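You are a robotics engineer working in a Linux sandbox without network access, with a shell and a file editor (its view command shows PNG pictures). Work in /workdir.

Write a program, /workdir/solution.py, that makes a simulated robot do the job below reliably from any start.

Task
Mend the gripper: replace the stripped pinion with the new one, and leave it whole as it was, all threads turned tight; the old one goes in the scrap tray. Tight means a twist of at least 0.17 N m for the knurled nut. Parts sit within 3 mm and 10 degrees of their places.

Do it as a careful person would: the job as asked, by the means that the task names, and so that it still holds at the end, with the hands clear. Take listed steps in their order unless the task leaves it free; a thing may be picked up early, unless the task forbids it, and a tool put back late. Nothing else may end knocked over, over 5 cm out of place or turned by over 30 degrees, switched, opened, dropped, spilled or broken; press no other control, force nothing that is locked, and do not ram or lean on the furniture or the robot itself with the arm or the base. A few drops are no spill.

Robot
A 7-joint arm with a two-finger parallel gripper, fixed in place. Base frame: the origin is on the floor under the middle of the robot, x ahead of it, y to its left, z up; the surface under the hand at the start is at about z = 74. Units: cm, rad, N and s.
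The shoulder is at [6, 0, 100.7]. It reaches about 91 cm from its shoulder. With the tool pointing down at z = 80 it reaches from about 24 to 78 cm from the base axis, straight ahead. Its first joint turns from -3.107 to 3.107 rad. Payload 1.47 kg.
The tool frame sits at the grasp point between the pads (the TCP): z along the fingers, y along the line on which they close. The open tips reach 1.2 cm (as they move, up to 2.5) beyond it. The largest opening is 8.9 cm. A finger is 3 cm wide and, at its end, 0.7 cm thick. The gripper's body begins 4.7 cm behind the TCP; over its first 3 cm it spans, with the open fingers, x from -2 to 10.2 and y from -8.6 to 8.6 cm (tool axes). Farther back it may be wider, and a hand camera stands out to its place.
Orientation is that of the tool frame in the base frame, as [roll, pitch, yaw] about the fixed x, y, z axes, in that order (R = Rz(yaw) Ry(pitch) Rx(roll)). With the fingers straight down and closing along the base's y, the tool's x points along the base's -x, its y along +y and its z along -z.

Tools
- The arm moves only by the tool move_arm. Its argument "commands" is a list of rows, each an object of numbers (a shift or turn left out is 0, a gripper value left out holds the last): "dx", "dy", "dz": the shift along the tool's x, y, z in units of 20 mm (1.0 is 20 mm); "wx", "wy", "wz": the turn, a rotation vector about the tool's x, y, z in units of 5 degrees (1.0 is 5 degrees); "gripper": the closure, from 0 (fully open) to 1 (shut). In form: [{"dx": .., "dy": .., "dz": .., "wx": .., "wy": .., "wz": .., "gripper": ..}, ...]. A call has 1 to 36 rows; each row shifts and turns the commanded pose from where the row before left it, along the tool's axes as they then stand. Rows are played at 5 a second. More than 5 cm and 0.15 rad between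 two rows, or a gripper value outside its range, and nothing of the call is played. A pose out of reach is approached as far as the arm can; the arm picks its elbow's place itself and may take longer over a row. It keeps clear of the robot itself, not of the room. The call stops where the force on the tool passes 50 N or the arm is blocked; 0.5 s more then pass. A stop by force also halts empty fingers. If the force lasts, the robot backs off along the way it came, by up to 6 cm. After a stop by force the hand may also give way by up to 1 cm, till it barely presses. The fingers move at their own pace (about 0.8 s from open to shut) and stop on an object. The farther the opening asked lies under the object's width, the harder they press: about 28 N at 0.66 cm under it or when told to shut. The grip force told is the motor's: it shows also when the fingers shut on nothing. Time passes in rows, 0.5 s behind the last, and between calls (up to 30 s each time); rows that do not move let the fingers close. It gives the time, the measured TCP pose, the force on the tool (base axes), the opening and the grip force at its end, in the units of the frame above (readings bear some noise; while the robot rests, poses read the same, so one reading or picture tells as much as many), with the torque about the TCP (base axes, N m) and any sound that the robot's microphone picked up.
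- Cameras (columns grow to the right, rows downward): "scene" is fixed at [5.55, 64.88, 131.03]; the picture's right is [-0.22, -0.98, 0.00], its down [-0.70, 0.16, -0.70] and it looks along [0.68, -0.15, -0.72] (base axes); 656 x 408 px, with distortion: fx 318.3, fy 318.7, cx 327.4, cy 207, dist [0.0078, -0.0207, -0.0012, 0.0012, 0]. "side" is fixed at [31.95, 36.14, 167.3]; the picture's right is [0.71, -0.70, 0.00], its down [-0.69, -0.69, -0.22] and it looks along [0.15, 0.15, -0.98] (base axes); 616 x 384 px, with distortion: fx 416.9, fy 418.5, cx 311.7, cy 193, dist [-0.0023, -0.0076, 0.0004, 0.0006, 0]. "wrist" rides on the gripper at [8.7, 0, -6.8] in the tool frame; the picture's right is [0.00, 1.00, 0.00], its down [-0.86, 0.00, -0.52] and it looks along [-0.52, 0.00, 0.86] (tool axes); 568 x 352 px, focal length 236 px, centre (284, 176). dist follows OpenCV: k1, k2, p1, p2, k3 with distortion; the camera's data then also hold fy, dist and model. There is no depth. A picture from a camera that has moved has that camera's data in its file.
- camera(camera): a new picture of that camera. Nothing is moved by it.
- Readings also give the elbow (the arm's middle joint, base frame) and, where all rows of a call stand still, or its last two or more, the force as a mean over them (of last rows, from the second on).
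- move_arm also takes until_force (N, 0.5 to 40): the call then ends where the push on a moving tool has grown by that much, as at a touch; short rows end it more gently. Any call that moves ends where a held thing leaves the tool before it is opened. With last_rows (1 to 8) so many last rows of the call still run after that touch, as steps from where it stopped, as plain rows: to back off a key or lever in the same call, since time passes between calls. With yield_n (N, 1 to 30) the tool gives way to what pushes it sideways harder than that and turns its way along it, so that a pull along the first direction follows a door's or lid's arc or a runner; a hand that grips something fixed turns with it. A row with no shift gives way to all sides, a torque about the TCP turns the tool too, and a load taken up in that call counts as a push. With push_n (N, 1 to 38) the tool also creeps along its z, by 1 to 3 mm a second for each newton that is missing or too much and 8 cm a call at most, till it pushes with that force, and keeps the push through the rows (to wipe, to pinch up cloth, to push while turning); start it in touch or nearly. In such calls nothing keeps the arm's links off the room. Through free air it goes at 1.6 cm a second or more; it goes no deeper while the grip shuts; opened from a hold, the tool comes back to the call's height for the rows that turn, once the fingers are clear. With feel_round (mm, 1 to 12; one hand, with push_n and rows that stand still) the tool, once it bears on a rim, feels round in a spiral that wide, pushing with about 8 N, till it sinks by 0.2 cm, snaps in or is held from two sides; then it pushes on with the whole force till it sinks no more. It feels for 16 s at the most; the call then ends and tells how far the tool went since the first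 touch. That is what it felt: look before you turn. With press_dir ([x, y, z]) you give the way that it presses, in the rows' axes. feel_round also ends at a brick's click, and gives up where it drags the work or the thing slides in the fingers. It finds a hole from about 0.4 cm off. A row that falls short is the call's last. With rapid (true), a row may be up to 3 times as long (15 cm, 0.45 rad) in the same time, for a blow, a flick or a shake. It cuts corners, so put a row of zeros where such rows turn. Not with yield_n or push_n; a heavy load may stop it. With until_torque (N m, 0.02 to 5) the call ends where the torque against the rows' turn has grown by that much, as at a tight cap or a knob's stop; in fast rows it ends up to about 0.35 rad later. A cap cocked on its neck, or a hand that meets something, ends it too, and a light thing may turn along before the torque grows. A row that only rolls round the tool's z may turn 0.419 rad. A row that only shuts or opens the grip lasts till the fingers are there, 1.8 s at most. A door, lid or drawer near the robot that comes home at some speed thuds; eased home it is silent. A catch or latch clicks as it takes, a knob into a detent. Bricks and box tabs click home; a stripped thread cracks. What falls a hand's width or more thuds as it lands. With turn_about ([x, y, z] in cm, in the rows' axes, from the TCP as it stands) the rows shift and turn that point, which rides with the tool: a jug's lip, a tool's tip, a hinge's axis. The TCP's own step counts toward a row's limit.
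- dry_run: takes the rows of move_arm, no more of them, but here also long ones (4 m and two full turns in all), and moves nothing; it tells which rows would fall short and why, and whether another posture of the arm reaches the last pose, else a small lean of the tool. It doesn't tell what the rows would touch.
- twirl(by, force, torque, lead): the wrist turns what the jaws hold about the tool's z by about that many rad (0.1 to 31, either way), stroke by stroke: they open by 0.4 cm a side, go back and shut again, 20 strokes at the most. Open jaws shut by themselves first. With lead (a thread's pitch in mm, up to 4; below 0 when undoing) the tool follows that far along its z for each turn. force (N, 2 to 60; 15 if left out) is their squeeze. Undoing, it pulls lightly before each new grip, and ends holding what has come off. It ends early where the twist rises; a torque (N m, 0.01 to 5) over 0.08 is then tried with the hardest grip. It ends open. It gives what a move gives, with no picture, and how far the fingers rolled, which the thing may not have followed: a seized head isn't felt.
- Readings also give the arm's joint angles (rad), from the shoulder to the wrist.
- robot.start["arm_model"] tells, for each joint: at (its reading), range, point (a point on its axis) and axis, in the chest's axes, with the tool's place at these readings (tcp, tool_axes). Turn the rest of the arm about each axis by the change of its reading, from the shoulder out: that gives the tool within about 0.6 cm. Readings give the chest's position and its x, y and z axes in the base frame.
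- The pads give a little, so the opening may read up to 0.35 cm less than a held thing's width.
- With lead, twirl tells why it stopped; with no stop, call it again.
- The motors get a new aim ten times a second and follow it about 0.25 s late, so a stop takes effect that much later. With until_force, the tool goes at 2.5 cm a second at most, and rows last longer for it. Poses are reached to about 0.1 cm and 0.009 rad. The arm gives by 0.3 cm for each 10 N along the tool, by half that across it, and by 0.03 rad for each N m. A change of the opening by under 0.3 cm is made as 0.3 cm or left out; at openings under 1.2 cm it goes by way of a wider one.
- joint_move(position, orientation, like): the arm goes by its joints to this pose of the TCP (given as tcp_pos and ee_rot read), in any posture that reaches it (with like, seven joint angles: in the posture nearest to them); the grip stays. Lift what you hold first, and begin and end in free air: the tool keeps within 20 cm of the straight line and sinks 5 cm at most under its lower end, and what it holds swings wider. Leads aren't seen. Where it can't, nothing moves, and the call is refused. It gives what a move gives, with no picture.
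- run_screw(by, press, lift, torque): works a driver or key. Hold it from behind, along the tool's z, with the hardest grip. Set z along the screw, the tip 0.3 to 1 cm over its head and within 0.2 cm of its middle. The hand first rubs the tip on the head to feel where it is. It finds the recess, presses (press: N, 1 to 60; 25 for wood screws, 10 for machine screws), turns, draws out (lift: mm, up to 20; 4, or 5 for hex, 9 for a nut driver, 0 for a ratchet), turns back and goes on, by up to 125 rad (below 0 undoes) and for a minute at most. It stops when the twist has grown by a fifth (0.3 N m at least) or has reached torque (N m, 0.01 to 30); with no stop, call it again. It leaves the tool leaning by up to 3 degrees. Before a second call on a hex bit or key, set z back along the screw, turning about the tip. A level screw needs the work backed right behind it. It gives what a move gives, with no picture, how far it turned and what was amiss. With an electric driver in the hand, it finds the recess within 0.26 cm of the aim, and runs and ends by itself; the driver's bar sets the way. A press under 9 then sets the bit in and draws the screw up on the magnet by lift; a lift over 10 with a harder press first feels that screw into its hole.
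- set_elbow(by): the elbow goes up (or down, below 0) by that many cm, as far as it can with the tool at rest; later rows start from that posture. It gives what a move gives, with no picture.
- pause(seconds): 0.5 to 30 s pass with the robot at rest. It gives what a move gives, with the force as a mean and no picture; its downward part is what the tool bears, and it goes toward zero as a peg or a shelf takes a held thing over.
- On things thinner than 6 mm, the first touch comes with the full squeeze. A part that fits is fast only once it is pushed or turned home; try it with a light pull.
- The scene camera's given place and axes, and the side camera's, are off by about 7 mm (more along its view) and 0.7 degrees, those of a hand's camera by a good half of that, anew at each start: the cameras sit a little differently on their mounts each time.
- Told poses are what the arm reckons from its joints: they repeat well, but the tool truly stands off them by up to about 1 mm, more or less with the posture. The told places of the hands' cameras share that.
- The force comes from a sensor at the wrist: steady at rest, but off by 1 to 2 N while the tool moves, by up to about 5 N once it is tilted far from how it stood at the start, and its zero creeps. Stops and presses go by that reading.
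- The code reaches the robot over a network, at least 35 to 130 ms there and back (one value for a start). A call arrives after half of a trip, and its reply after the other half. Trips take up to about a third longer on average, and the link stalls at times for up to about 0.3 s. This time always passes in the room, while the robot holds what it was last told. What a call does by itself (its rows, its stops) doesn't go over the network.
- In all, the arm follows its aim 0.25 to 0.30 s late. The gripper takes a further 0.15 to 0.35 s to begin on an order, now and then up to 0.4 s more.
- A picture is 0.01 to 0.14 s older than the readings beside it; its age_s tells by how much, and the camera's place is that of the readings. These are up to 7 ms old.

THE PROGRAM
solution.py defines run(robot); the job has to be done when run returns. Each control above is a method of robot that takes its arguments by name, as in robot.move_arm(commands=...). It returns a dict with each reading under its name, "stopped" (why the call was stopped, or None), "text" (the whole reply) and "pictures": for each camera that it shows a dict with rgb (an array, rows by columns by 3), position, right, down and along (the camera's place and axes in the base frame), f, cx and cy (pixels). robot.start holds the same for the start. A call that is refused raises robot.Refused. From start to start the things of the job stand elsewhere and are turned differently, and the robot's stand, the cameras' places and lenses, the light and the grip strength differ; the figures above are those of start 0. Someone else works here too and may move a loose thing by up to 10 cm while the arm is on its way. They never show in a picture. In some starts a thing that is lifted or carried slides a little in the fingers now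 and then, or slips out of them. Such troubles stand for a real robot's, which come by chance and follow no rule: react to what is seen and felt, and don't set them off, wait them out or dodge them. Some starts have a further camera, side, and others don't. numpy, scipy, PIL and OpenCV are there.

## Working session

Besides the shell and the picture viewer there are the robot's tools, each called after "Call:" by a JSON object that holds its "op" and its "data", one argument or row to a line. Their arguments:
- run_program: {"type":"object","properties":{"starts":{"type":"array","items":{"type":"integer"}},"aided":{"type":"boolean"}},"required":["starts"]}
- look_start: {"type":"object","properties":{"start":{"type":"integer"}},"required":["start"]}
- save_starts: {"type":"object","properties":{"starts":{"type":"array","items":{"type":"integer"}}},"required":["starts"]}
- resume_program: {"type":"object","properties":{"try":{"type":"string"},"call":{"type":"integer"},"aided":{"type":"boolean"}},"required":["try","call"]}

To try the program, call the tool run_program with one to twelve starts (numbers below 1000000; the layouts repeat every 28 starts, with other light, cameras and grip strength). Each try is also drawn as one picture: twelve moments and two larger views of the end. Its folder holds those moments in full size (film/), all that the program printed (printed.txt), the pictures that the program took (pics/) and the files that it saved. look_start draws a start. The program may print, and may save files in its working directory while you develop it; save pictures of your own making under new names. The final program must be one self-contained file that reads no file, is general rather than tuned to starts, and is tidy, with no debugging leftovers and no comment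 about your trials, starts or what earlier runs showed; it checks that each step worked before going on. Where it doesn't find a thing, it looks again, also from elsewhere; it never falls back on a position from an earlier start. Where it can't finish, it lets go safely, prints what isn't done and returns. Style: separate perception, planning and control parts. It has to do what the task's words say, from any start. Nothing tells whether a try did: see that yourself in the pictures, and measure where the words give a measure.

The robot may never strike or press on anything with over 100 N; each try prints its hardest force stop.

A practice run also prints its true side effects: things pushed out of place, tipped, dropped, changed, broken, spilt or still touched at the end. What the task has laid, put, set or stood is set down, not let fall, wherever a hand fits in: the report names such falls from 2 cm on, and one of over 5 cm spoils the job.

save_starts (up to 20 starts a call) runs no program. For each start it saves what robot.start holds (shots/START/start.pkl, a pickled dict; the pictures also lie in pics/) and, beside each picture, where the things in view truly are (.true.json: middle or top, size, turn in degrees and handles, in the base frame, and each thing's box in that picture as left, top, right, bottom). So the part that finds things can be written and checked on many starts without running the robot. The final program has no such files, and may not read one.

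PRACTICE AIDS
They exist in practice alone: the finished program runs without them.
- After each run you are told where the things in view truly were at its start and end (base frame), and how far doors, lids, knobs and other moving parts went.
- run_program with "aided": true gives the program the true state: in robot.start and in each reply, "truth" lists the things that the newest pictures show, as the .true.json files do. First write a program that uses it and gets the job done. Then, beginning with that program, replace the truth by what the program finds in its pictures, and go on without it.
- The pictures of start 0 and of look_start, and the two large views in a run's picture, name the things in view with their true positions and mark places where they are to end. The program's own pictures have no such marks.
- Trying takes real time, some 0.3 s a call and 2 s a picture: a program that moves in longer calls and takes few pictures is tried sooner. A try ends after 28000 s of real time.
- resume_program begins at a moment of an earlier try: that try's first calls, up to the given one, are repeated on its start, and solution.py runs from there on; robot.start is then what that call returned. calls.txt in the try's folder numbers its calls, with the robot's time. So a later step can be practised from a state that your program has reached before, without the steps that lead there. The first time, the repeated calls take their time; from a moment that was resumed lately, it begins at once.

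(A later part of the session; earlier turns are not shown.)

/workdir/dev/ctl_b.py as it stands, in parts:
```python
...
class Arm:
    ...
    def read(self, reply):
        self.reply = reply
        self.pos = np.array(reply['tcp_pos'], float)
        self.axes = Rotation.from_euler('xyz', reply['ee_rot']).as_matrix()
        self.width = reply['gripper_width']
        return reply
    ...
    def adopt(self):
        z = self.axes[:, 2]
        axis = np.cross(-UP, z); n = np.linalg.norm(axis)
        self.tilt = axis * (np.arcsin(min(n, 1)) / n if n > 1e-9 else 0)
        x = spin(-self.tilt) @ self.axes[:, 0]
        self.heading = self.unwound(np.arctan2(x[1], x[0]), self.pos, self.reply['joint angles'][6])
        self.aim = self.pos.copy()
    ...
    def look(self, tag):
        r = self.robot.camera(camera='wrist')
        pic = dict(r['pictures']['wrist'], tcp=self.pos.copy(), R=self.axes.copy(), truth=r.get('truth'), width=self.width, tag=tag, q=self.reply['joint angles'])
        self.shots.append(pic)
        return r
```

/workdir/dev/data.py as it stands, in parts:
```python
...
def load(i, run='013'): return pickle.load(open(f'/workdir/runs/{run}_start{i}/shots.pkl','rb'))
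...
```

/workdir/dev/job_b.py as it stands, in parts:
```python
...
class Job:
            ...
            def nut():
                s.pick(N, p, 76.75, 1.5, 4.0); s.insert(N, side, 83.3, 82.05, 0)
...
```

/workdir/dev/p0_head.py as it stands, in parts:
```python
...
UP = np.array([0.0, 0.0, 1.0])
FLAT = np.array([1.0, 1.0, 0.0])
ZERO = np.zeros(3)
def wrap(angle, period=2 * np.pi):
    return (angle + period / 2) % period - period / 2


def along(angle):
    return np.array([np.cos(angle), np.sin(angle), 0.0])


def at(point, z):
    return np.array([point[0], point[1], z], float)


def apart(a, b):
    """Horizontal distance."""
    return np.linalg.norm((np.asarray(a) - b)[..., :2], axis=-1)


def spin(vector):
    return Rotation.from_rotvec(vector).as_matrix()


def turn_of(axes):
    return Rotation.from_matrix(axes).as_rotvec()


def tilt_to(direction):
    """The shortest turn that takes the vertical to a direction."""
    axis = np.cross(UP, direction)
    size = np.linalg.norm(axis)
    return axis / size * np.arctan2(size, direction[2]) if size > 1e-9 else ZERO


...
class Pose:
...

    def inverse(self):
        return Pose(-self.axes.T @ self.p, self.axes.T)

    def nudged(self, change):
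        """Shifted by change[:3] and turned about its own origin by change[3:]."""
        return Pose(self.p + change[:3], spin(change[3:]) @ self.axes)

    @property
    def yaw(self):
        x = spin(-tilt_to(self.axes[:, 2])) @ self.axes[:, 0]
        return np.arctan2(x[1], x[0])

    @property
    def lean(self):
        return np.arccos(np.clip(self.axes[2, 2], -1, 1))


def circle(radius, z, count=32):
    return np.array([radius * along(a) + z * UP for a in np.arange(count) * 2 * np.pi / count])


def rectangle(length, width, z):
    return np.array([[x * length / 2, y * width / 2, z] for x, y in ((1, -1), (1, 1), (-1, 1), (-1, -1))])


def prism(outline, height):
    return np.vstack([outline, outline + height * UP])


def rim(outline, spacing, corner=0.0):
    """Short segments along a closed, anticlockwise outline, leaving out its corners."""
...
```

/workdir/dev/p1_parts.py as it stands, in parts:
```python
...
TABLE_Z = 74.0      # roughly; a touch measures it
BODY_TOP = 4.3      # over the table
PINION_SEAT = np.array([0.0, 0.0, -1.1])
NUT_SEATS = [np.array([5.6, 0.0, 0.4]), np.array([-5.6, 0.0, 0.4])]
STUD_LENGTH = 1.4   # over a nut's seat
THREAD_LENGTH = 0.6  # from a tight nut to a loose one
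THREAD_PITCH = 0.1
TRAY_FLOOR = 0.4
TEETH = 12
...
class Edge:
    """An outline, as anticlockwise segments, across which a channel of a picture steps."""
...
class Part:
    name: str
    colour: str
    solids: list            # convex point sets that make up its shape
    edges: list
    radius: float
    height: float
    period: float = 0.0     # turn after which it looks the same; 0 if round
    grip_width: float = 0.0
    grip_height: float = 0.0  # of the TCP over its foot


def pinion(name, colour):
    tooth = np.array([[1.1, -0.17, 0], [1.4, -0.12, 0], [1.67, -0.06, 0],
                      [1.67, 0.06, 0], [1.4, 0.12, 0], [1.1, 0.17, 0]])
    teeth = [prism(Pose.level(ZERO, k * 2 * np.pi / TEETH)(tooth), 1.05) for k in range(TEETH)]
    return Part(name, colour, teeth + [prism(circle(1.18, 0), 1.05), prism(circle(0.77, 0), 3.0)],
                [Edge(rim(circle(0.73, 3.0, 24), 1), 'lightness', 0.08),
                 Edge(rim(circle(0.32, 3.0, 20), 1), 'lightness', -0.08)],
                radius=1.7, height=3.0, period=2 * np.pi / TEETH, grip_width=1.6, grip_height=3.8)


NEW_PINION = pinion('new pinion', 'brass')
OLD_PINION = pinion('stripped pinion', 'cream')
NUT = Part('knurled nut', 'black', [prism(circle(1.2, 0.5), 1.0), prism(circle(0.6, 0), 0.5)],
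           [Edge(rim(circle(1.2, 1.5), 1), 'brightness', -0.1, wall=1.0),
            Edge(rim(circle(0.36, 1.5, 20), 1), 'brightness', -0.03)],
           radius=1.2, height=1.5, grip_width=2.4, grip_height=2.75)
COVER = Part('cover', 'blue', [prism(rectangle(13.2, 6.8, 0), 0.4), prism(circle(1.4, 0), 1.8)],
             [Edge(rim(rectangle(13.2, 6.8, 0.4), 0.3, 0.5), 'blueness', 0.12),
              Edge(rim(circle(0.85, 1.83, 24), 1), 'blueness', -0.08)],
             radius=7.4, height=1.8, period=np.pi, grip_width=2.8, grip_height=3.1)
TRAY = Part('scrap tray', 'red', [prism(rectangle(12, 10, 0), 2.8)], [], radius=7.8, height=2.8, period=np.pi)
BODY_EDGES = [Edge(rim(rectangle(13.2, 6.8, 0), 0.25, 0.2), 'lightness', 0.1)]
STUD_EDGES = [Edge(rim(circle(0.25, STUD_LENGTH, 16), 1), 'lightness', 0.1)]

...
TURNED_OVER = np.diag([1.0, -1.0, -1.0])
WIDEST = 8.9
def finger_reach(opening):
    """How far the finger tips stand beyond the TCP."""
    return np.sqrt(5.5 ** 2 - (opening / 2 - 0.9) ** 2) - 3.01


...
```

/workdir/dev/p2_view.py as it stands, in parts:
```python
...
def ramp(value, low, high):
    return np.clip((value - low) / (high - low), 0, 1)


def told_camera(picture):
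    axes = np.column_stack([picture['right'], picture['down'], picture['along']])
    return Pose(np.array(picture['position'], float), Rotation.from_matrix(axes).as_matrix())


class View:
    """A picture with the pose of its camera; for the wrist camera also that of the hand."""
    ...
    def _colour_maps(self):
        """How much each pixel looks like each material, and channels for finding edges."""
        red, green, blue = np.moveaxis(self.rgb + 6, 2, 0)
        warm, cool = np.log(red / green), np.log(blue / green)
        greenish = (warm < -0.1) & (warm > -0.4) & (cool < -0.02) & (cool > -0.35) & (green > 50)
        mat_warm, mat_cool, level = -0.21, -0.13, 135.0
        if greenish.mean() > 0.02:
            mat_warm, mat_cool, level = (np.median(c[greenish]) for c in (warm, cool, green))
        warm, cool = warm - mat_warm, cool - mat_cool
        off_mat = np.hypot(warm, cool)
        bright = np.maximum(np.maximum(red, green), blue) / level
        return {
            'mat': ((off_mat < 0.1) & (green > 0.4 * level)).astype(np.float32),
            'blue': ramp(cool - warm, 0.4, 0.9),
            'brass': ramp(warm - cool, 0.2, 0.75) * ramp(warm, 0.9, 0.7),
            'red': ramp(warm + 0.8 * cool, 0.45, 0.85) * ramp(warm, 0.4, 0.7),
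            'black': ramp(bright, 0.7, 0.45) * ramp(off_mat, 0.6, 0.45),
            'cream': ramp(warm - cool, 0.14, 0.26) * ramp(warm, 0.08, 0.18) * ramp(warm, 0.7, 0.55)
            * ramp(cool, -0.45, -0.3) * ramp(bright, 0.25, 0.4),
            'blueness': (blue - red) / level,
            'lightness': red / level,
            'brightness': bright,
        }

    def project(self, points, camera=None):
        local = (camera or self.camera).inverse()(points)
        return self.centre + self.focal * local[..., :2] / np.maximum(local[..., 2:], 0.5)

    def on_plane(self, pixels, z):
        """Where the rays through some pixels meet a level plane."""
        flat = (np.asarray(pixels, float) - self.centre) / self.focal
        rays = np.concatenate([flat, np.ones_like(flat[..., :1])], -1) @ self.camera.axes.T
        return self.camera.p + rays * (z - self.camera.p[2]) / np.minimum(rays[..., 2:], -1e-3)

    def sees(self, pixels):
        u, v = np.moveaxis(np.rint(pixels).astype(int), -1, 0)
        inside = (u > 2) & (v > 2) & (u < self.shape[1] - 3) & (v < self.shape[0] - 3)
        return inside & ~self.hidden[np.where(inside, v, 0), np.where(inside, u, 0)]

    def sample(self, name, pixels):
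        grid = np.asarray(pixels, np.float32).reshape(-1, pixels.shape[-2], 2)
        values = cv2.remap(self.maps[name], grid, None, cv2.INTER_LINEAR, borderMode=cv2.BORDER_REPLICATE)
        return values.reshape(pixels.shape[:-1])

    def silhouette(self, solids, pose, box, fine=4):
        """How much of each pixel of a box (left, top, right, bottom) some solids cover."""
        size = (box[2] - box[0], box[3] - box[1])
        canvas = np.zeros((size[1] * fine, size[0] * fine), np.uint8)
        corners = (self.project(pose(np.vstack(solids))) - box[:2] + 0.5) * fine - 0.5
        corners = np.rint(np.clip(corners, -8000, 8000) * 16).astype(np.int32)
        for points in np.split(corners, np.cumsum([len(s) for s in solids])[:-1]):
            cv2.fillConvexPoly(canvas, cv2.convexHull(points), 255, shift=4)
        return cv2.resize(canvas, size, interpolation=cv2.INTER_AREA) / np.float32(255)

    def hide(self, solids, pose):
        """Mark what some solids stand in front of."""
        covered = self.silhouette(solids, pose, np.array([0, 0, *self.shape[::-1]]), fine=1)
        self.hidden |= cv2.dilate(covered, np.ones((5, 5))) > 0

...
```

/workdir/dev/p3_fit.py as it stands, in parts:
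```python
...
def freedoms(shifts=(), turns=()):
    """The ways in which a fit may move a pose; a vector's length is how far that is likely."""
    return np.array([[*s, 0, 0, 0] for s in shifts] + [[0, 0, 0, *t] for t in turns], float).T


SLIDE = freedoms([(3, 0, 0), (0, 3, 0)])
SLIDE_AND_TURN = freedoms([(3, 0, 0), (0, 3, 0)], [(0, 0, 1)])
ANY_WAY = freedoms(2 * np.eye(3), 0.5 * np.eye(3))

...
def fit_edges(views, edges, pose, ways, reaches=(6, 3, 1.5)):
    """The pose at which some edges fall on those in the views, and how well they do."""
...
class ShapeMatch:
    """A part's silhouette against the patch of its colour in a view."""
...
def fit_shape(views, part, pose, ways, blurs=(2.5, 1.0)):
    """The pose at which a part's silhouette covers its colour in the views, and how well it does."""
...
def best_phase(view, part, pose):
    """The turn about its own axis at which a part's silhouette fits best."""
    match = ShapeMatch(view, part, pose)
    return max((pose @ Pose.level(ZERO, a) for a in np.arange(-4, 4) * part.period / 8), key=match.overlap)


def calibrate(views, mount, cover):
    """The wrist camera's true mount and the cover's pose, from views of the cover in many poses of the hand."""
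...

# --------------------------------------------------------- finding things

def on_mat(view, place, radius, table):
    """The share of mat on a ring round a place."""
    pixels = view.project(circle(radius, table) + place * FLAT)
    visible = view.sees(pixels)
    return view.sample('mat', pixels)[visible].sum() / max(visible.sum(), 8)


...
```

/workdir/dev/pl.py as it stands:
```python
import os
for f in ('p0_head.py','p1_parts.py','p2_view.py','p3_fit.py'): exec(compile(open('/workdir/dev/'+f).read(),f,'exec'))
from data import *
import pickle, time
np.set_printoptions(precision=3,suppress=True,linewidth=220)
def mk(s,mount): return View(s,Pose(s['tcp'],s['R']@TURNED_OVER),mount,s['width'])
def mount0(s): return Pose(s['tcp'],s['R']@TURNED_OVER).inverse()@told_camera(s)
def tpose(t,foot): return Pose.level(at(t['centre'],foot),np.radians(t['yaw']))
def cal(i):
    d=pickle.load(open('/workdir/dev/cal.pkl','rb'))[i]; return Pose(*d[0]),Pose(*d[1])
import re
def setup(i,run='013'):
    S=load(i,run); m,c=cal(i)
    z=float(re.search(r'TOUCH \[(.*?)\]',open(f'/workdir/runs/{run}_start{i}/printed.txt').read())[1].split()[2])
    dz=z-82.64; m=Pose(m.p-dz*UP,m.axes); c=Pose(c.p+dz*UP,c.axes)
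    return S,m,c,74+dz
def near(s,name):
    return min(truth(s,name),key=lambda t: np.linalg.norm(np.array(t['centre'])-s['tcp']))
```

```bash
cd /workdir/dev; grep -ho "t [0-9.]* [a-zA-Z].* \[\]" ../runs/013_start*/printed.txt | sed 's/^t [0-9.]* //' | sed 's/[0-9.]\+/N/g' | sort | uniq -c | sort -rn | head; grep -h -A22 STUCK ../runs/013_start5/printed.txt | cut -c1-400 | head -30
python3 - <<'E'
s=open('p0_head.py').read()
s=s.replace('''    @property
    def yaw(self):''','''    def shifted(self, shift):
        return Pose(self.p + shift, self.axes)

    def turned(self, angle):
        """Turned about its own z."""
        return Pose(self.p, self.axes @ spin(angle * UP))

    @property
    def tilt(self):
        return tilt_to(self.axes[:, 2])

    @property
    def yaw(self):''').replace("x = spin(-tilt_to(self.axes[:, 2])) @ self.axes[:, 0]","x = spin(-self.tilt) @ self.axes[:, 0]")
s+='''

def disc(radius):
    """A round kernel; the radius is in cells."""
    return cv2.getStructuringElement(cv2.MORPH_ELLIPSE, (2 * round(radius) + 1,) * 2)


class Grid:
    """Square cells on the level plane through a place."""

    CELL = 0.4

    def __init__(self, centre, half_width):
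        count = round(half_width / self.CELL)
        x, y = np.meshgrid(*[np.arange(-count, count + 1) * self.CELL] * 2)
        self.places = centre + np.dstack([x, y, 0 * x])
        self.shape = x.shape

    def cells(self, points):
        """Columns and rows."""
        return np.rint((points - self.places[0, 0])[..., :2] / self.CELL).astype(np.int32)

    def footprint(self, points):
        return cv2.fillConvexPoly(np.zeros(self.shape, np.uint8), cv2.convexHull(self.cells(points)), 1)
'''
open('p0_head.py','w').write(s)

s=open('p1_parts.py').read()
s=s.replace('''    grip_height: float = 0.0  # of the TCP over its foot
''','''    grip_height: float = 0.0  # of the TCP over its foot
    stances: tuple = ()     # how far its axis leans in the ways that it may come to rest

    @property
    def points(self):
        return np.vstack(self.solids)

    @property
    def middle(self):
        return 0.4 * self.height * UP

    @property
    def oblong(self):
        return self.period == np.pi
''')
s=s.replace("radius=1.7, height=3.0, period=2 * np.pi / TEETH, grip_width=1.6, grip_height=3.8)","radius=1.7, height=3.0, period=2 * np.pi / TEETH, grip_width=1.6, grip_height=3.8,\n                stances=(0.0, 2.0, np.pi))")
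s=s.replace("grip_width=2.4, grip_height=2.75)","grip_width=2.4, grip_height=2.75, stances=(0.0, np.pi / 2))")
s=s.replace("grip_width=2.8, grip_height=3.1)","grip_width=2.8, grip_height=3.1, stances=(0.0,))")
s=s.replace("""BODY_EDGES = [Edge(rim(rectangle(13.2, 6.8, 0), 0.25, 0.2), 'lightness', 0.1)]
""","""BODY = Part('gripper body', 'metal', [prism(rectangle(13.2, 6.8, -0.4), 0.4)],
            [Edge(rim(rectangle(13.2, 6.8, 0), 0.25, 0.2), 'lightness', 0.1)], radius=10, height=0.0, period=np.pi)
""")
s+='''

def hand_points(opening):
    """Points on the outside of the fingers, the housing, the camera and the wrist."""
    inner, tip = opening / 2, -finger_reach(opening)
    fingers = [[x, side * (inner + y), tip + z] for x in (-1.5, 0, 1.5) for side in (-1, 1)
               for y, z in ((0, 0), (0.7, 0), (1.1, 2.0), (1.8, 4.2))]
    housing = [[x, y, 4.7] for x in np.linspace(-2, 10.2, 6) for y in np.linspace(-8.6, 8.6, 7)]
    camera = [[12.0, y, 6.8] for y in (-3, 0, 3)]
    return np.vstack([fingers, housing, camera] + [circle(4.5, z, 8) for z in (12, 18, 24)])
'''
open('p1_parts.py','w').write(s)

s=open('p2_view.py').read()
s=s.replace("""            'blueness':""","""            'metal': ramp(warm, 0.06, 0.14) * ramp(warm, 0.45, 0.35) * ramp(cool, 0, 0.08) * ramp(bright, 0.7, 0.9),
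            'blueness':""")
s=s.replace('''    def silhouette(self''','''    def colour_at(self, name, places):
        """A colour map at some places, and whether each of them is in sight."""
        pixels = self.project(places)
        return self.sample(name, pixels), self.sees(pixels)

    def silhouette(self''')
a=s.index("    def on_plane"); b=s.index("    def sees"); s=s[:a]+s[b:]
open('p2_view.py','w').write(s)

s=open('p3_fit.py').read()
s=s[:s.index("# --------------------------------------------------------- finding things")].rstrip()+'\n'
s=s.replace("ANY_WAY =","SHIFT = freedoms(2 * np.eye(3))\nSHIFT_AND_TURN = freedoms(2 * np.eye(3), [(0, 0, 1)])\nANY_WAY =")
s=s.replace("(pose @ Pose.level(ZERO, a) for","(pose.turned(a) for")
open('p3_fit.py','w').write(s)
E
cat > p4_find.py <<'E'


# --------------------------------------------------------- finding things

def on_mat(views, place, radius, table):
    """The share of mat on a ring round a place."""
    mat, seen = np.array([view.colour_at('mat', circle(radius, table) + place * FLAT) for view in views]).swapaxes(0, 1)
    return (mat * seen).sum() / max(seen.sum(), 8)


def blobs(views, part, foot, half_width, count=5):
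    """Upright poses, level with a place and round it, where the part's colour fills about its outline."""
    grid = Grid(foot + part.middle, half_width)
    colour, seen = np.array([view.colour_at(part.colour, grid.places) for view in views]).swapaxes(0, 1)
    colour = (colour * seen).sum(0) / np.maximum(seen.sum(0), 1)
    yaws = np.arange(0, np.pi, np.pi / 12) if part.oblong else [0.0]
    scores = []
    for yaw in yaws:
        inside = Grid(ZERO, part.radius + 2).footprint(Pose.level(ZERO, yaw)(part.points) * 0.85)
        outside = cv2.dilate(inside, disc(5)) - cv2.dilate(inside, disc(2))
        scores.append(cv2.filter2D(colour, -1, inside / inside.sum() - 0.7 * outside / outside.sum()))
    score, best = np.max(scores, 0), np.argmax(scores, 0)
    for _ in range(count):
        cell = np.unravel_index(score.argmax(), score.shape)
        if score[cell] < 0.33:
            return
        yield Pose.level(grid.places[cell] - part.middle, yaws[best[cell]])
        score[apart(grid.places, grid.places[cell]) < part.radius + 1] = 0


def find_upright(views, part, foot, half_width):
    """Poses and overlaps of all that looks like a part standing level with a place, the best first."""
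    found = []
    for pose in blobs(views, part, foot, half_width):
        showing = [view for view in views if ShapeMatch(view, part, pose).overlap(pose) > 0.3]
        if showing:
            pose, overlap = fit_shape(showing, part, pose, SLIDE_AND_TURN if part.oblong else SLIDE)
            found.append((pose, overlap - (0.1 if len(showing) == 1 < len(views) else 0.0)))
    return sorted((item for item in found if item[1] > 0.45), key=lambda item: -item[1])


def find_covers(views, near, half_width):
    """Poses and overlaps of all that looks like the cover on its body, which stands on the mat."""
    return [(pose, overlap) for pose, overlap in find_upright(views, COVER, at(near, TABLE_Z + BODY_TOP), half_width)
            if on_mat(views, pose.p, BODY.radius + 2, TABLE_Z) > 0.25]


def find_resting(views, part, guess):
    """The pose of a part that may lie any way up, and its overlap, from close views on different sides."""
    trials = []
    for lean in part.stances:
        for yaw in np.arange(8) * np.pi / 4 if 0 < lean < np.pi else [guess.yaw]:
            axes = spin(yaw * UP) @ spin([0, lean, 0])
            start = Pose(guess(part.middle) - axes @ part.middle, axes)
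            trials.append(fit_shape(views, part, start, SHIFT_AND_TURN, blurs=(5, 2)))
    pose, overlap = max(trials, key=lambda trial: trial[1])
    if pose.lean > 0.1:
        return fit_shape(views, part, pose, ANY_WAY)
    if part.oblong:
        pose, overlap = fit_shape(views, part, pose, ANY_WAY)
    sharper, agreeing = fit_edges(views, part.edges, pose, ANY_WAY if part.oblong else SHIFT)
    return sharper if agreeing > 0.45 else pose, overlap


def find_held(view, part, pose):
    """The pose of a part in the fingers, and whether it sits there as expected."""
    x, y, z = view.hand.axes.T
    if part.oblong:
        found, agreeing = fit_edges([view], part.edges, pose, freedoms([x, 0.1 * y, z], [0.05 * x, 0.2 * y, z]),
                                    reaches=(14, 6, 3, 1.5))
        return found, agreeing > 0.6 and found.lean < 0.05
    found, agreeing = fit_edges([view], part.edges, pose, freedoms([x, 0.1 * y]))
    sound = agreeing > 0.45 and apart(found.p, pose.p) < 0.25
    if part.period:
        gear, overlap = fit_shape([view], part, best_phase(view, part, found), freedoms([x, 0.1 * y], [z]))
        return gear, sound and overlap > 0.75 and apart(gear.p, found.p) < 0.15
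    return found, sound


@dataclass(eq=False)
class Item:
    """One of the things of the job, and where it was last seen."""
    part: Part
    pose: Pose
    lost: bool = False

    @property
    def upright(self):
        return self.pose.lean < 0.5

    def seen_at(self, pose):
        """Of the poses that look the same, keep the one that is turned least."""
        if self.upright and pose.lean < 0.5:
            turn = self.pose.yaw - pose.yaw
            pose = pose.turned(turn - wrap(turn, np.pi) if self.part.oblong else turn)
        self.pose, self.lost = pose, False


class Scene:
    """What is known of the things of the job."""

    def __init__(self, table, cover):
        self.table = table
        self.body = Item(BODY, cover)
        self.cover = Item(COVER, cover)
        self.nuts = [Item(NUT, cover @ Pose.level(seat)) for seat in NUT_SEATS]
        self.old_pinion = Item(OLD_PINION, cover @ Pose.level(PINION_SEAT))
        self.new_pinion = Item(NEW_PINION, Pose.level(at(cover.p, table)), lost=True)
        self.tray = Item(TRAY, Pose.level(at(cover.p, table)), lost=True)

    def loose_things(self, but):
        things = [self.cover, *self.nuts, self.old_pinion, self.new_pinion, self.tray]
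        return [thing for thing in things if thing is not but and not thing.lost]

    def over(self, thing, place, margin=0.0):
        """Whether a place is within the outline of the body, the cover or the tray."""
        local = thing.pose.inverse()(place)
        return not thing.lost and np.all(np.abs(local[:2]) < thing.part.points.max(0)[:2] + margin)

    def level_at(self, place):
        """The height of what a thing would rest on."""
        levels = [(self.cover, self.cover.pose.p[2] + 0.4), (self.body, self.body.pose.p[2]),
                  (self.tray, self.table + TRAY_FLOOR)]
        return next((level for thing, level in levels if self.over(thing, place)), self.table)

    def stud_under(self, item):
        """The seat of the stud that an upright nut is on, if it is on one."""
        seats = [seat for seat in self.body.pose(NUT_SEATS) if apart(seat, item.pose.p) < 0.5]
        return seats[0] if seats and item.part is NUT and item.upright else None

    def could_be(self, views, item, pose):
        """Whether a look-alike is among the things of the job, and none of the others."""
        twins = [other for other in self.loose_things(item) if other.part is item.part]
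        if any(apart(pose.p, twin.pose.p) < 1.5 for twin in twins):
            return False
        return (self.over(self.body, pose.p, 3.0) or self.over(self.tray, pose.p)
                or on_mat(views, pose.p, item.part.radius + 2, self.table) > 0.25)

    def guesses(self, views, item):
        """Rough poses at which views from high up may show an item, the likeliest first."""
        body = self.body.pose.p
        found = []
        if item is not self.body:
            found += find_upright(views, item.part, at(body, self.table), 50)
        if item is not self.tray:
            found += find_upright(views, item.part, body, 14 if item.part.oblong else 9)
        found.sort(key=lambda guess: -guess[1])
        return [pose for pose, _ in found if self.could_be(views, item, pose)]

    def track(self, view, item):
        """Bring an item's pose up to date from a close view, or mark it as lost."""
        item.lost = True
        for guess in self._poses_near(view, item):
            ways = SLIDE_AND_TURN if item.part.oblong or not item.upright else SLIDE
            if item.upright and item.part.edges:
                pose, quality = fit_edges([view], item.part.edges, guess, ways)
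            else:
                pose, quality = fit_shape([view], item.part, guess, ways)
            if quality > 0.55:
                item.seen_at(pose)
                break
        return not item.lost

    def _poses_near(self, view, item):
        yield item.pose
        if item.upright:
            for pose, _ in find_upright([view], item.part, item.pose.p, 14):
                if self.could_be([view], item, pose):
                    yield pose

    def identify(self, views, item, guess):
        """Find out from close views how an item rests near a guess; tell whether it is there."""
        pose, overlap = find_resting(views, item.part, guess)
        if overlap < 0.6 or apart(pose.p, guess.p) > 5 or not -1 < pose(item.part.points)[:, 2].min() - self.table < 8:
            return False
        if item.part is NUT and pose.lean < 0.5 and pose.p[2] < self.level_at(pose.p) - 0.25:
            pose = pose @ Pose(2 * UP, TURNED_OVER)     # its head is too low: the collar is on top
        item.seen_at(pose)
        return True
E
cat > p5_plan.py <<'E'


# ============================================================== planning
# The hand's swing is its yaw less the direction from the shoulder to the hand.

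CARRY = 11.0        # height of the TCP over the table: what it holds clears the studs
OUTLOOK = 31.0      # height for wide views, over the tallest things
HOVER = 2.3         # over a grasp: the finger tips clear the part
MOST_SWING = 2.6
MOST_LEAN = 1.13    # beyond this the wrist would come down on the table
SWINGS = (1.6, -1.6, 2.3, -2.3, 0.8, -0.8, 0.0)


class Reach:
    """Which poses the arm can take."""

    HAND_LENGTH, WRIST_OFFSET, ARM_LENGTH = 24.7, 7.6, 63.8

    def __init__(self, shoulder):
        self.shoulder = shoulder

    def azimuth(self, place):
        return np.arctan2(*(place - self.shoulder)[1::-1])

    def swing(self, hand):
        return wrap(hand.yaw - self.azimuth(hand.p))

    def reaches(self, hand):
        up = hand.axes[:, 2]
        wrist = hand.p + self.HAND_LENGTH * up - self.shoulder
        aside = wrist - (wrist @ up) * up
        return np.linalg.norm(wrist - self.WRIST_OFFSET * aside / np.linalg.norm(aside)) <= self.ARM_LENGTH

    def pose(self, place, swing, lean=0.0):
        """The hand at a place, its fingers leaning outward by an angle, or by more if it takes that to get there."""
        azimuth = self.azimuth(place)
        level = spin((azimuth + np.clip(swing, -MOST_SWING, MOST_SWING)) * UP)
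        for angle in np.arange(lean, MOST_LEAN + 0.02, 0.02):
            hand = Pose(place, spin(angle * along(azimuth - np.pi / 2)) @ level)
            if self.reaches(hand):
                break
        return hand


class Planner:
    """Chooses poses for the hand, by a map of how high things stand on the table."""

    TALL = 30.0     # anything unknown

    def __init__(self, scene, reach, views):
        self.scene, self.reach = scene, reach
        self.grid = Grid(at(scene.body.pose.p, scene.table), 50)
        places = self.grid.places
        mat, seen = np.array([view.colour_at('mat', places) for view in views]).swapaxes(0, 1)
        self.bare = (seen.sum(0) > 0) & ((seen * (1 - mat)).max(0) < 0.5)
        self.bare |= apart(places, scene.new_pinion.pose.p) < 3.5
        specks = cv2.morphologyEx(np.uint8(~self.bare), cv2.MORPH_OPEN, np.ones((2, 2))) == 0
        self.fixed = np.where(self.bare | specks, 0.0, self.TALL)
        before_table = (self.grid.footprint(places[self.bare]) == 0) & (
            apart(places, reach.shoulder) < apart(scene.body.pose.p, reach.shoulder))
        self.fixed[before_table] = 0.0
        for thing, height in ((scene.tray, TRAY.height), (scene.body, BODY_TOP)):
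            self.fixed[(apart(places, thing.pose.p) < thing.part.radius + 2.5) & ~self.bare] = height

    def heights(self, but):
        heights = self.fixed.copy()
        for thing in self.scene.loose_things(but):
            for solid in thing.part.solids:
                points = thing.pose(solid)
                under = self.grid.footprint(points) > 0
                heights[under] = np.maximum(heights[under], points[:, 2].max() - self.scene.table)
        return heights

    def clearest(self, hands, opening, item):
        """The first of some poses among those in which the hand keeps farthest from everything but an item."""
        heights = self.heights(item)
        margins = [(cv2.dilate(heights, disc(margin / Grid.CELL)), weight)
                   for margin, weight in ((0.0, 30), (0.8, 5), (2.0, 1))]
        outside = hand_points(opening)

        def nearness(hand):
            points = hand(outside)
            columns, rows = np.clip(self.grid.cells(points), 0, len(heights) - 1).T
            return sum(weight * np.sum(points[:, 2] - self.scene.table < grown[rows, columns])
                       for grown, weight in margins)

        return min(hands, key=nearness)

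    def hanging(self, place, swing, lean=0.0):
        """A pose of the hand at a place that it can also take at carrying height."""
        return Pose(place, self.reach.pose(at(place, self.scene.table + CARRY), swing, lean).axes)

    def viewpoints(self, item, place):
        """Two poses for close views of a place from different sides."""
        above = at(place, self.scene.table + CARRY + 3)
        return [self.clearest([self.reach.pose(above, side * swing) for swing in (1.6, 2.0, 1.1, 2.4)], WIDEST, item)
                for side in (1, -1)]

    def opening_for(self, item):
        return (item.part.grip_width if item.upright else 2 * item.part.radius) + 1.6

    def grasp(self, item, swing=None):
        """The pose of the hand for taking an item."""
        hands = self._grasps_upright(item, swing) if item.upright else self._grasps_lying(item)
        return self.clearest(hands, self.opening_for(item), item)

    def _grasps_upright(self, item, swing):
        pinch = item.pose((item.part.grip_height - 1.8) * UP)
        swings = SWINGS
        if swing is not None:
            swings = [swing]
        elif item.part.oblong:
            swing = wrap(item.pose.yaw + np.pi / 2 - self.reach.azimuth(pinch))
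            swings = [swing if abs(swing) < MOST_SWING else wrap(swing + np.pi)]
        elif self.hanging(pinch, 0.0).lean > 0.01:
            swings = (MOST_SWING, -MOST_SWING, 0.0)
        for swing in swings:
            hand = self.hanging(pinch, swing)
            yield Pose(hand(1.8 * UP) + 1.5 * np.sin(hand.lean) * UP, hand.axes)

    def _grasps_lying(self, item):
        """With the part's top toward the hand's x, so that leaning the hand outward stands it up."""
        middle, top = item.pose(item.part.middle), item.pose.axes[:, 2]
        swings = [wrap(np.arctan2(top[1], top[0]) - self.reach.azimuth(middle))] if top[2] > -0.9 else SWINGS
        floor = item.pose(item.part.points)[:, 2].min()
        for pitch in (0.38, 0.2, 0.0):
            for swing in swings:
                hand = self.hanging(middle, swing) @ Pose(ZERO, spin([0, pitch, 0]))
                hand = Pose(hand([0.5, 0, 1.5]), hand.axes)
                hand = hand.shifted((floor + 0.3 - hand(hand_points(2.0))[:, 2].min()) * UP)
                if pitch == 0.0 or self.reach.reaches(hand.shifted(CARRY * UP)):
                    yield hand

    def setting_down(self, item, grip, place, swing, lean=0.0):
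        """The pose of the hand in which it, or the item that it holds, first touches a level place."""
        hand = self.hanging(place, swing, lean)
        lowest = hand(np.vstack([grip(item.part.points), hand_points(item.part.grip_width)]))[:, 2].min()
        return hand.shifted(place - at((hand @ grip)(item.part.middle), lowest))

    def parking(self, item, grip):
        """The pose of the hand for setting an item down on the bare mat, as nearly upright as can be."""
        lean, swings = 0.0, SWINGS
        if grip.lean > 0.04:
            lean, swings = min(grip.lean, MOST_LEAN), [-np.arctan2(grip.axes[1, 2], grip.axes[0, 2] + 0.01)]
        places = self.grid.places
        room = Grid.CELL * cv2.distanceTransform(np.uint8(self.bare & (self.heights(item) == 0)), cv2.DIST_L2, 5)
        distance = apart(places, self.reach.shoulder)
        cost = (apart(places, self.scene.body.pose.p) + 20 * np.maximum(max(item.part.radius + 1, 4.4) - room, 0)
                + 1000 * ((distance < 36 + 18 * np.sin(lean)) | (distance > 68 + 6 * np.sin(lean))))[::4, ::4].ravel()
        best = [k for k in np.argsort(cost)[:60] if cost[k] < cost.min() + 12]
        hands = [self.setting_down(item, grip, place, swing, lean)
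                 for place in places[::4, ::4].reshape(-1, 3)[best] for swing in swings]
        return self.clearest(hands, item.part.grip_width + 1.6, item)

    def scrapping(self, item, grip):
        """The pose of the hand for setting an item down in the tray."""
        place = self.scene.tray.pose(TRAY_FLOOR * UP)
        if self.hanging(place, 0.0).lean > 0.01:
            place = place - along(self.reach.azimuth(place))
        hands = [self.setting_down(item, grip, place, swing) for swing in (2.3, -2.3, *SWINGS)]
        return self.clearest(hands, item.part.grip_width + 1.6, self.scene.tray)

    def fitting(self, item, grip, seat):
        """The pose of the hand that puts an item on a seat, with the camera square to the body."""
        turn = self.scene.body.pose.yaw + np.pi / 2 - (seat @ grip.inverse()).yaw
        if item.part.period:
            turn -= wrap(turn, item.part.period)
        return seat.turned(turn) @ grip.inverse()
E
cat > p6_ctl.py <<'E'


# =============================================================== control

class Setback(Exception):
    """A step did not work out."""


def row(shift=ZERO, turn=ZERO):
    """A row for move_arm from a shift and a turn along the hand's axes."""
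    values = [*TURNED_OVER @ shift / 2, *np.degrees(TURNED_OVER @ turn) / 5]
    return dict(zip(('dx', 'dy', 'dz', 'wx', 'wy', 'wz'), map(float, values)))


def closure(opening):
    return {'gripper': float(np.clip(1 - opening / WIDEST, 0, 1))}


def rolling(angle, step=0.4):
    count = int(np.ceil(abs(angle) / step - 1e-9))
    return [row(turn=angle / count * UP) for _ in range(count)]


class Arm:
    """The robot's arm, hand and wrist camera."""

    def __init__(self, robot):
        self.robot = robot
        self.reach = Reach(np.add(robot.start['chest position'], robot.start['arm_model']['point'][0]))
        self._note(robot.start)
        self.mount = self.pose.inverse() @ told_camera(robot.start['pictures']['wrist'])

    def _note(self, reply):
        axes = Rotation.from_euler('xyz', reply['ee_rot']).as_matrix()
        self.pose = Pose(np.array(reply['tcp_pos'], float), axes @ TURNED_OVER)
        self.opening = reply['gripper_width']
        last_joint = reply['joint angles'][6]
        self.swing = wrap(self.reach.swing(self.pose) + last_joint) - last_joint
        return reply['stopped']

    def _call(self, control, **arguments):
        """Returns why the call was stopped, if it was."""
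        try:
            return self._note(control(**arguments))
        except self.robot.Refused as refusal:
            raise Setback(f'the robot refused: {refusal}') from refusal

    def _play(self, rows, **options):
        for first in range(0, len(rows), 36):
            stopped = self._call(self.robot.move_arm, commands=rows[first:first + 36], **options)
            if stopped:
                return stopped
        return None

    def _insist(self, rows, **options):
        stopped = self._play(rows, **options)
        if stopped:
            raise Setback(stopped)

    def look(self):
        return View(self.robot.camera(camera='wrist')['pictures']['wrist'], self.pose, self.mount, self.opening)

    def grip(self, opening):
        self._play([closure(opening)])

    def go(self, target, opening=None, guard=None):
        """Move in a straight line; with a guard, slowly and only until that force is met."""
        start = self.pose
        first = self.reach.azimuth(start.p) + self.swing
        turn = self.reach.azimuth(target.p) + self.reach.swing(target) - first
        shift, tilt = target.p - start.p, target.tilt - start.tilt
        count = int(max(np.linalg.norm(shift) / (0.5 if guard else 3), (abs(turn) + np.linalg.norm(tilt)) / 0.14)) + 1
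        way = [Pose(start.p + t * shift, spin(start.tilt + t * tilt) @ spin((first + t * turn) * UP))
               for t in np.linspace(0, 1, count + 1)]
        steps = [a.inverse() @ b for a, b in zip(way, way[1:])]
        rows = [row(step.p, turn_of(step.axes)) for step in steps] + [row()]
        if opening is not None:
            rows[0].update(closure(opening))
        self._insist(rows, **({'until_force': guard} if guard else {}))
        if np.linalg.norm(self.pose.p - target.p) > 1.5:
            raise Setback('the arm fell short')

    def settle(self, target):
        """Take out the last small errors, always arriving from above."""
        for _ in range(3):
            error = self.pose.inverse() @ target
            if np.linalg.norm(error.p[:2]) < 0.04 and np.linalg.norm(turn_of(error.axes)) < 0.005:
                return
            self._insist([row(error.p + 0.4 * UP, turn_of(error.axes)), row(-0.4 * UP), row(), row()])

    def probe(self, rise, force):
        """Creep up or down; tell whether something stopped the hand."""
        count = int(abs(rise) / 0.2) + 1
        return bool(self._play([row(self.pose.axes.T @ UP * rise / count)] * count, until_force=force))

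    def feel_for_hole(self):
        self._play([row()] * 10, push_n=6, feel_round=3)

    def rock(self, angle):
        """Turn to and fro under a light push."""
        self._play(rolling(angle, 0.03) + rolling(-2 * angle, 0.03) + rolling(angle, 0.03), push_n=4)

    def twist(self, angle, torque=None):
        """Shut the fingers and turn, gently at first; tell whether a torque stopped the turn."""
        start = np.copysign(0.4, angle)
        rows = [closure(0)] + rolling(start, 0.1) + rolling(angle - start)
        return bool(self._play(rows, **({'until_torque': torque} if torque else {})))

    def wind_back(self, angle, opening, rise):
        self._insist([closure(opening)] + rolling(angle) + [row(rise * UP)])

    def comes_free(self):
        """Pull lightly on what the fingers hold; go back if it is fast."""
        height = self.pose.p[2]
        if not self.probe(0.5, 4):
            return True
        self._insist([row((height - self.pose.p[2]) * UP), row()])
        return False

    def twirl_tight(self, torque):
        """Run a thread home; tell whether the twist reached a torque."""
        for _ in range(4):
            stopped = self._call(self.robot.twirl, by=20, force=20, lead=10 * THREAD_PITCH, torque=torque)
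            if stopped:
                return 'torque asked' in stopped
        return False
E
cat > p7_job.py <<'E'


# =============================================================== the job

ATTEMPTS = 5
STROKE = 4.0        # one turn of the wrist on a nut
STROKE_RISE = STROKE / (2 * np.pi) * THREAD_PITCH
TIGHT = 0.25        # N m; a margin over the 0.17 asked for


class Hopeless(Exception):
    """The job cannot be finished."""


def rise_to(arm, height, opening=None):
    if arm.pose.p[2] < height - 0.5 or opening is not None:
        place = at(arm.pose.p, max(height, arm.pose.p[2]))
        straight_up = Pose(place, arm.pose.axes)
        arm.go(straight_up if arm.reach.reaches(straight_up) else arm.reach.pose(place, arm.swing), opening)


def look_round(arm, place, table):
    """Three wide views of a place, each from another side."""
    rise_to(arm, table + OUTLOOK)
    shoulder = arm.reach.shoulder
    distance = np.clip(apart(place, shoulder) - 6, 36, 62)
    above = at(shoulder + distance * along(arm.reach.azimuth(place)), table + OUTLOOK)
    views = []
    for swing in np.copysign(2.0, arm.swing) * np.array([1, 0, -1]):
        arm.go(arm.reach.pose(above, swing))
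        views.append(arm.look())
    return views


class Survey:
    """Finds the gripper, and measures the wrist camera's mount and the table's height on it."""

    def __init__(self, arm):
        self.arm = arm

    def carry_out(self):
        """Returns the scene and the wide views of it."""
        for guess in self._guesses():
            views = look_round(self.arm, guess, TABLE_Z)
            for cover, overlap in find_covers(views, guess, 12)[:1]:
                if overlap > 0.7:
                    return self._measure(views, cover), views
        raise Hopeless('the gripper was not found')

    def _guesses(self):
        """Where the cover may be: by the first pictures, then by a sweep of the wrist camera."""
        arm, shoulder = self.arm, self.arm.reach.shoulder
        views = [View(picture, arm.pose, arm.mount, arm.opening) if name == 'wrist' else View(picture)
                 for name, picture in arm.robot.start['pictures'].items()]
        yield from self._covers_in(views)
        for azimuth in (0.9, 0.3, -0.3, -0.9, -1.5, 1.5):
            yield from self._covers_in(look_round(arm, shoulder + 55 * along(azimuth), TABLE_Z))

    def _covers_in(self, views):
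        shoulder = self.arm.reach.shoulder
        found = sorted((f for view in views for f in find_covers([view], shoulder, 85)), key=lambda f: -f[1])
        return [pose.p for pose, _ in found if 30 < apart(pose.p, shoulder) < 80][:3]

    def _measure(self, wide_views, cover):
        arm = self.arm
        views, side = list(wide_views), np.sign(arm.swing)
        for swing, height in ((2, 18), (0, 18), (-2, 18), (-2, CARRY), (-0.7, CARRY), (0.7, CARRY), (2, CARRY)):
            arm.go(arm.reach.pose(at(cover.p, TABLE_Z + height), side * swing))
            views.append(arm.look())
        mount, cover, agreeing = calibrate(views, arm.mount, cover)
        if agreeing < 0.6:
            raise Hopeless('the cover could not be measured')
        if abs(wrap(cover.yaw + np.pi / 2 - arm.reach.azimuth(cover.p))) > np.pi / 2:
            cover = cover.turned(np.pi)
        error = (self._touch(cover) - cover(PINION_SEAT)[2] - OLD_PINION.height) * UP
        arm.mount = mount.shifted(-error)
        for view in wide_views:
            view.camera = view.hand @ arm.mount
        return Scene(TABLE_Z + error[2], cover.shifted(error))

    def _touch(self, cover):
        """The height of the hub that stands out of the cover."""
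        arm = self.arm
        arm.grip(0)
        arm.go(Pose(at(cover.p, TABLE_Z + CARRY - 1), cover.turned(np.pi / 2).axes), guard=6)
        if not arm.probe(-3, 3):
            raise Hopeless('the gripper was not felt where it was seen')
        height = arm.pose.p[2] - finger_reach(0.0)
        rise_to(arm, TABLE_Z + CARRY)
        return height


class Handler:
    """Finds, takes, carries and sets down the loose parts."""

    def __init__(self, arm, scene, views):
        self.arm, self.scene = arm, scene
        self.held = self.grip = self.held_width = None
        for item in (scene.tray, scene.new_pinion):
            for pose in scene.guesses(views, item)[:1]:
                item.seen_at(pose)
        self.planner = Planner(scene, arm.reach, views)

    # ---- getting about

    def travel(self, target, opening=None):
        """Go over a pose at carrying height; wide turns are made over the body, where there is room."""
        arm, body = self.arm, self.scene.body.pose.p
        height = max(target.p[2], self.scene.table + CARRY)
        rise_to(arm, self.scene.table + CARRY)
        swing = arm.reach.swing(target)
        if abs(swing - arm.swing) > 0.6 or arm.pose.p[2] > height + 5:
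            if apart(arm.pose.p, body) > 7:
                arm.go(arm.reach.pose(at(body, arm.pose.p[2]), arm.swing))
            if apart(target.p, body) > 7:
                arm.go(arm.reach.pose(at(body, height), swing))
        arm.go(Pose(at(target.p, height), target.axes), opening)
        self.check_held()

    def look(self):
        view = self.arm.look()
        if self.held:
            view.hide(self.held.part.solids, self.arm.pose @ self.grip)
        return view

    def stays(self, item, tolerance):
        """Look whether an item is still where it was."""
        before = item.pose.p
        return self.scene.track(self.look(), item) and apart(item.pose.p, before) < tolerance

    def search(self, item):
        """Look for a lost item: round where it was last, then round the body and to either side of it."""
        arm, scene = self.arm, self.scene
        print(f'Looking for the {item.part.name}.')
        rise_to(arm, scene.table + CARRY)
        if not self.held:
            arm.grip(WIDEST)
        body = scene.body.pose.p
        aside = 22 * along(arm.reach.azimuth(body) + np.pi / 2)
        for place in (item.pose.p, body, body + aside, body - aside):
            self.travel(arm.reach.pose(body, arm.swing))
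            for guess in scene.guesses(look_round(arm, place, scene.table), item)[:3]:
                if not item.part.stances:
                    return item.seen_at(guess)
                if self._inspect(item, guess):
                    return None
        raise Hopeless(f'the {item.part.name} was not found')

    def _inspect(self, item, guess):
        views = []
        for hand in self.planner.viewpoints(item, guess.p):
            self.travel(hand)
            views.append(self.look())
        return self.scene.identify(views, item, guess)

    def home_in(self, item, plan, hover, tolerance, opening=None):
        """Bring the hand just over the pose that a plan gives for an item, following the item if it is moved."""
        for _ in range(ATTEMPTS):
            if item.lost:
                self.search(item)
            relative = item.pose.inverse() @ plan()
            self.travel(item.pose @ relative, opening and self.planner.opening_for(item))
            if self.stays(item, 1.0):
                self.arm.go((item.pose @ relative).shifted(hover * UP), guard=8)
                if self.stays(item, tolerance):
                    return item.pose @ relative
        raise Setback(f'the {item.part.name} could not be followed')

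    # ---- taking and leaving

    def reach_round(self, item, swing=None):
        """Put the open fingers round an item."""
        for _ in range(ATTEMPTS):
            hand = self.home_in(item, lambda: self.planner.grasp(item, swing), HOVER, 0.3, opening=True)
            self.arm.settle(hand.shifted(HOVER * UP))
            self.arm.go(hand, guard=6)
            if self.stays(item, 0.3):
                return
        raise Setback(f'the {item.part.name} did not stay between the fingers')

    def pick(self, item):
        arm = self.arm
        self.reach_round(item)
        grip = arm.pose.inverse() @ item.pose
        arm.grip(0)
        if arm.opening < 1.0 or item.upright and abs(arm.opening - item.part.grip_width) > 0.4:
            item.lost = True
            raise Setback(f'the fingers missed the {item.part.name}')
        self.hold(item, grip.shifted([0, -grip(item.part.middle)[1], 0]))
        if arm.probe(2.5, 8):
            self.check_held()
            self.let_go()
            item.lost = True
            raise Setback(f'the {item.part.name} is caught on something')

    def hold(self, item, grip):
        self.held, self.grip, self.held_width = item, grip, self.arm.opening

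    def check_held(self):
        item = self.held
        if item:
            item.pose = self.arm.pose @ self.grip
            if abs(self.arm.opening - self.held_width) > 0.6:
                self.held, item.lost = None, True
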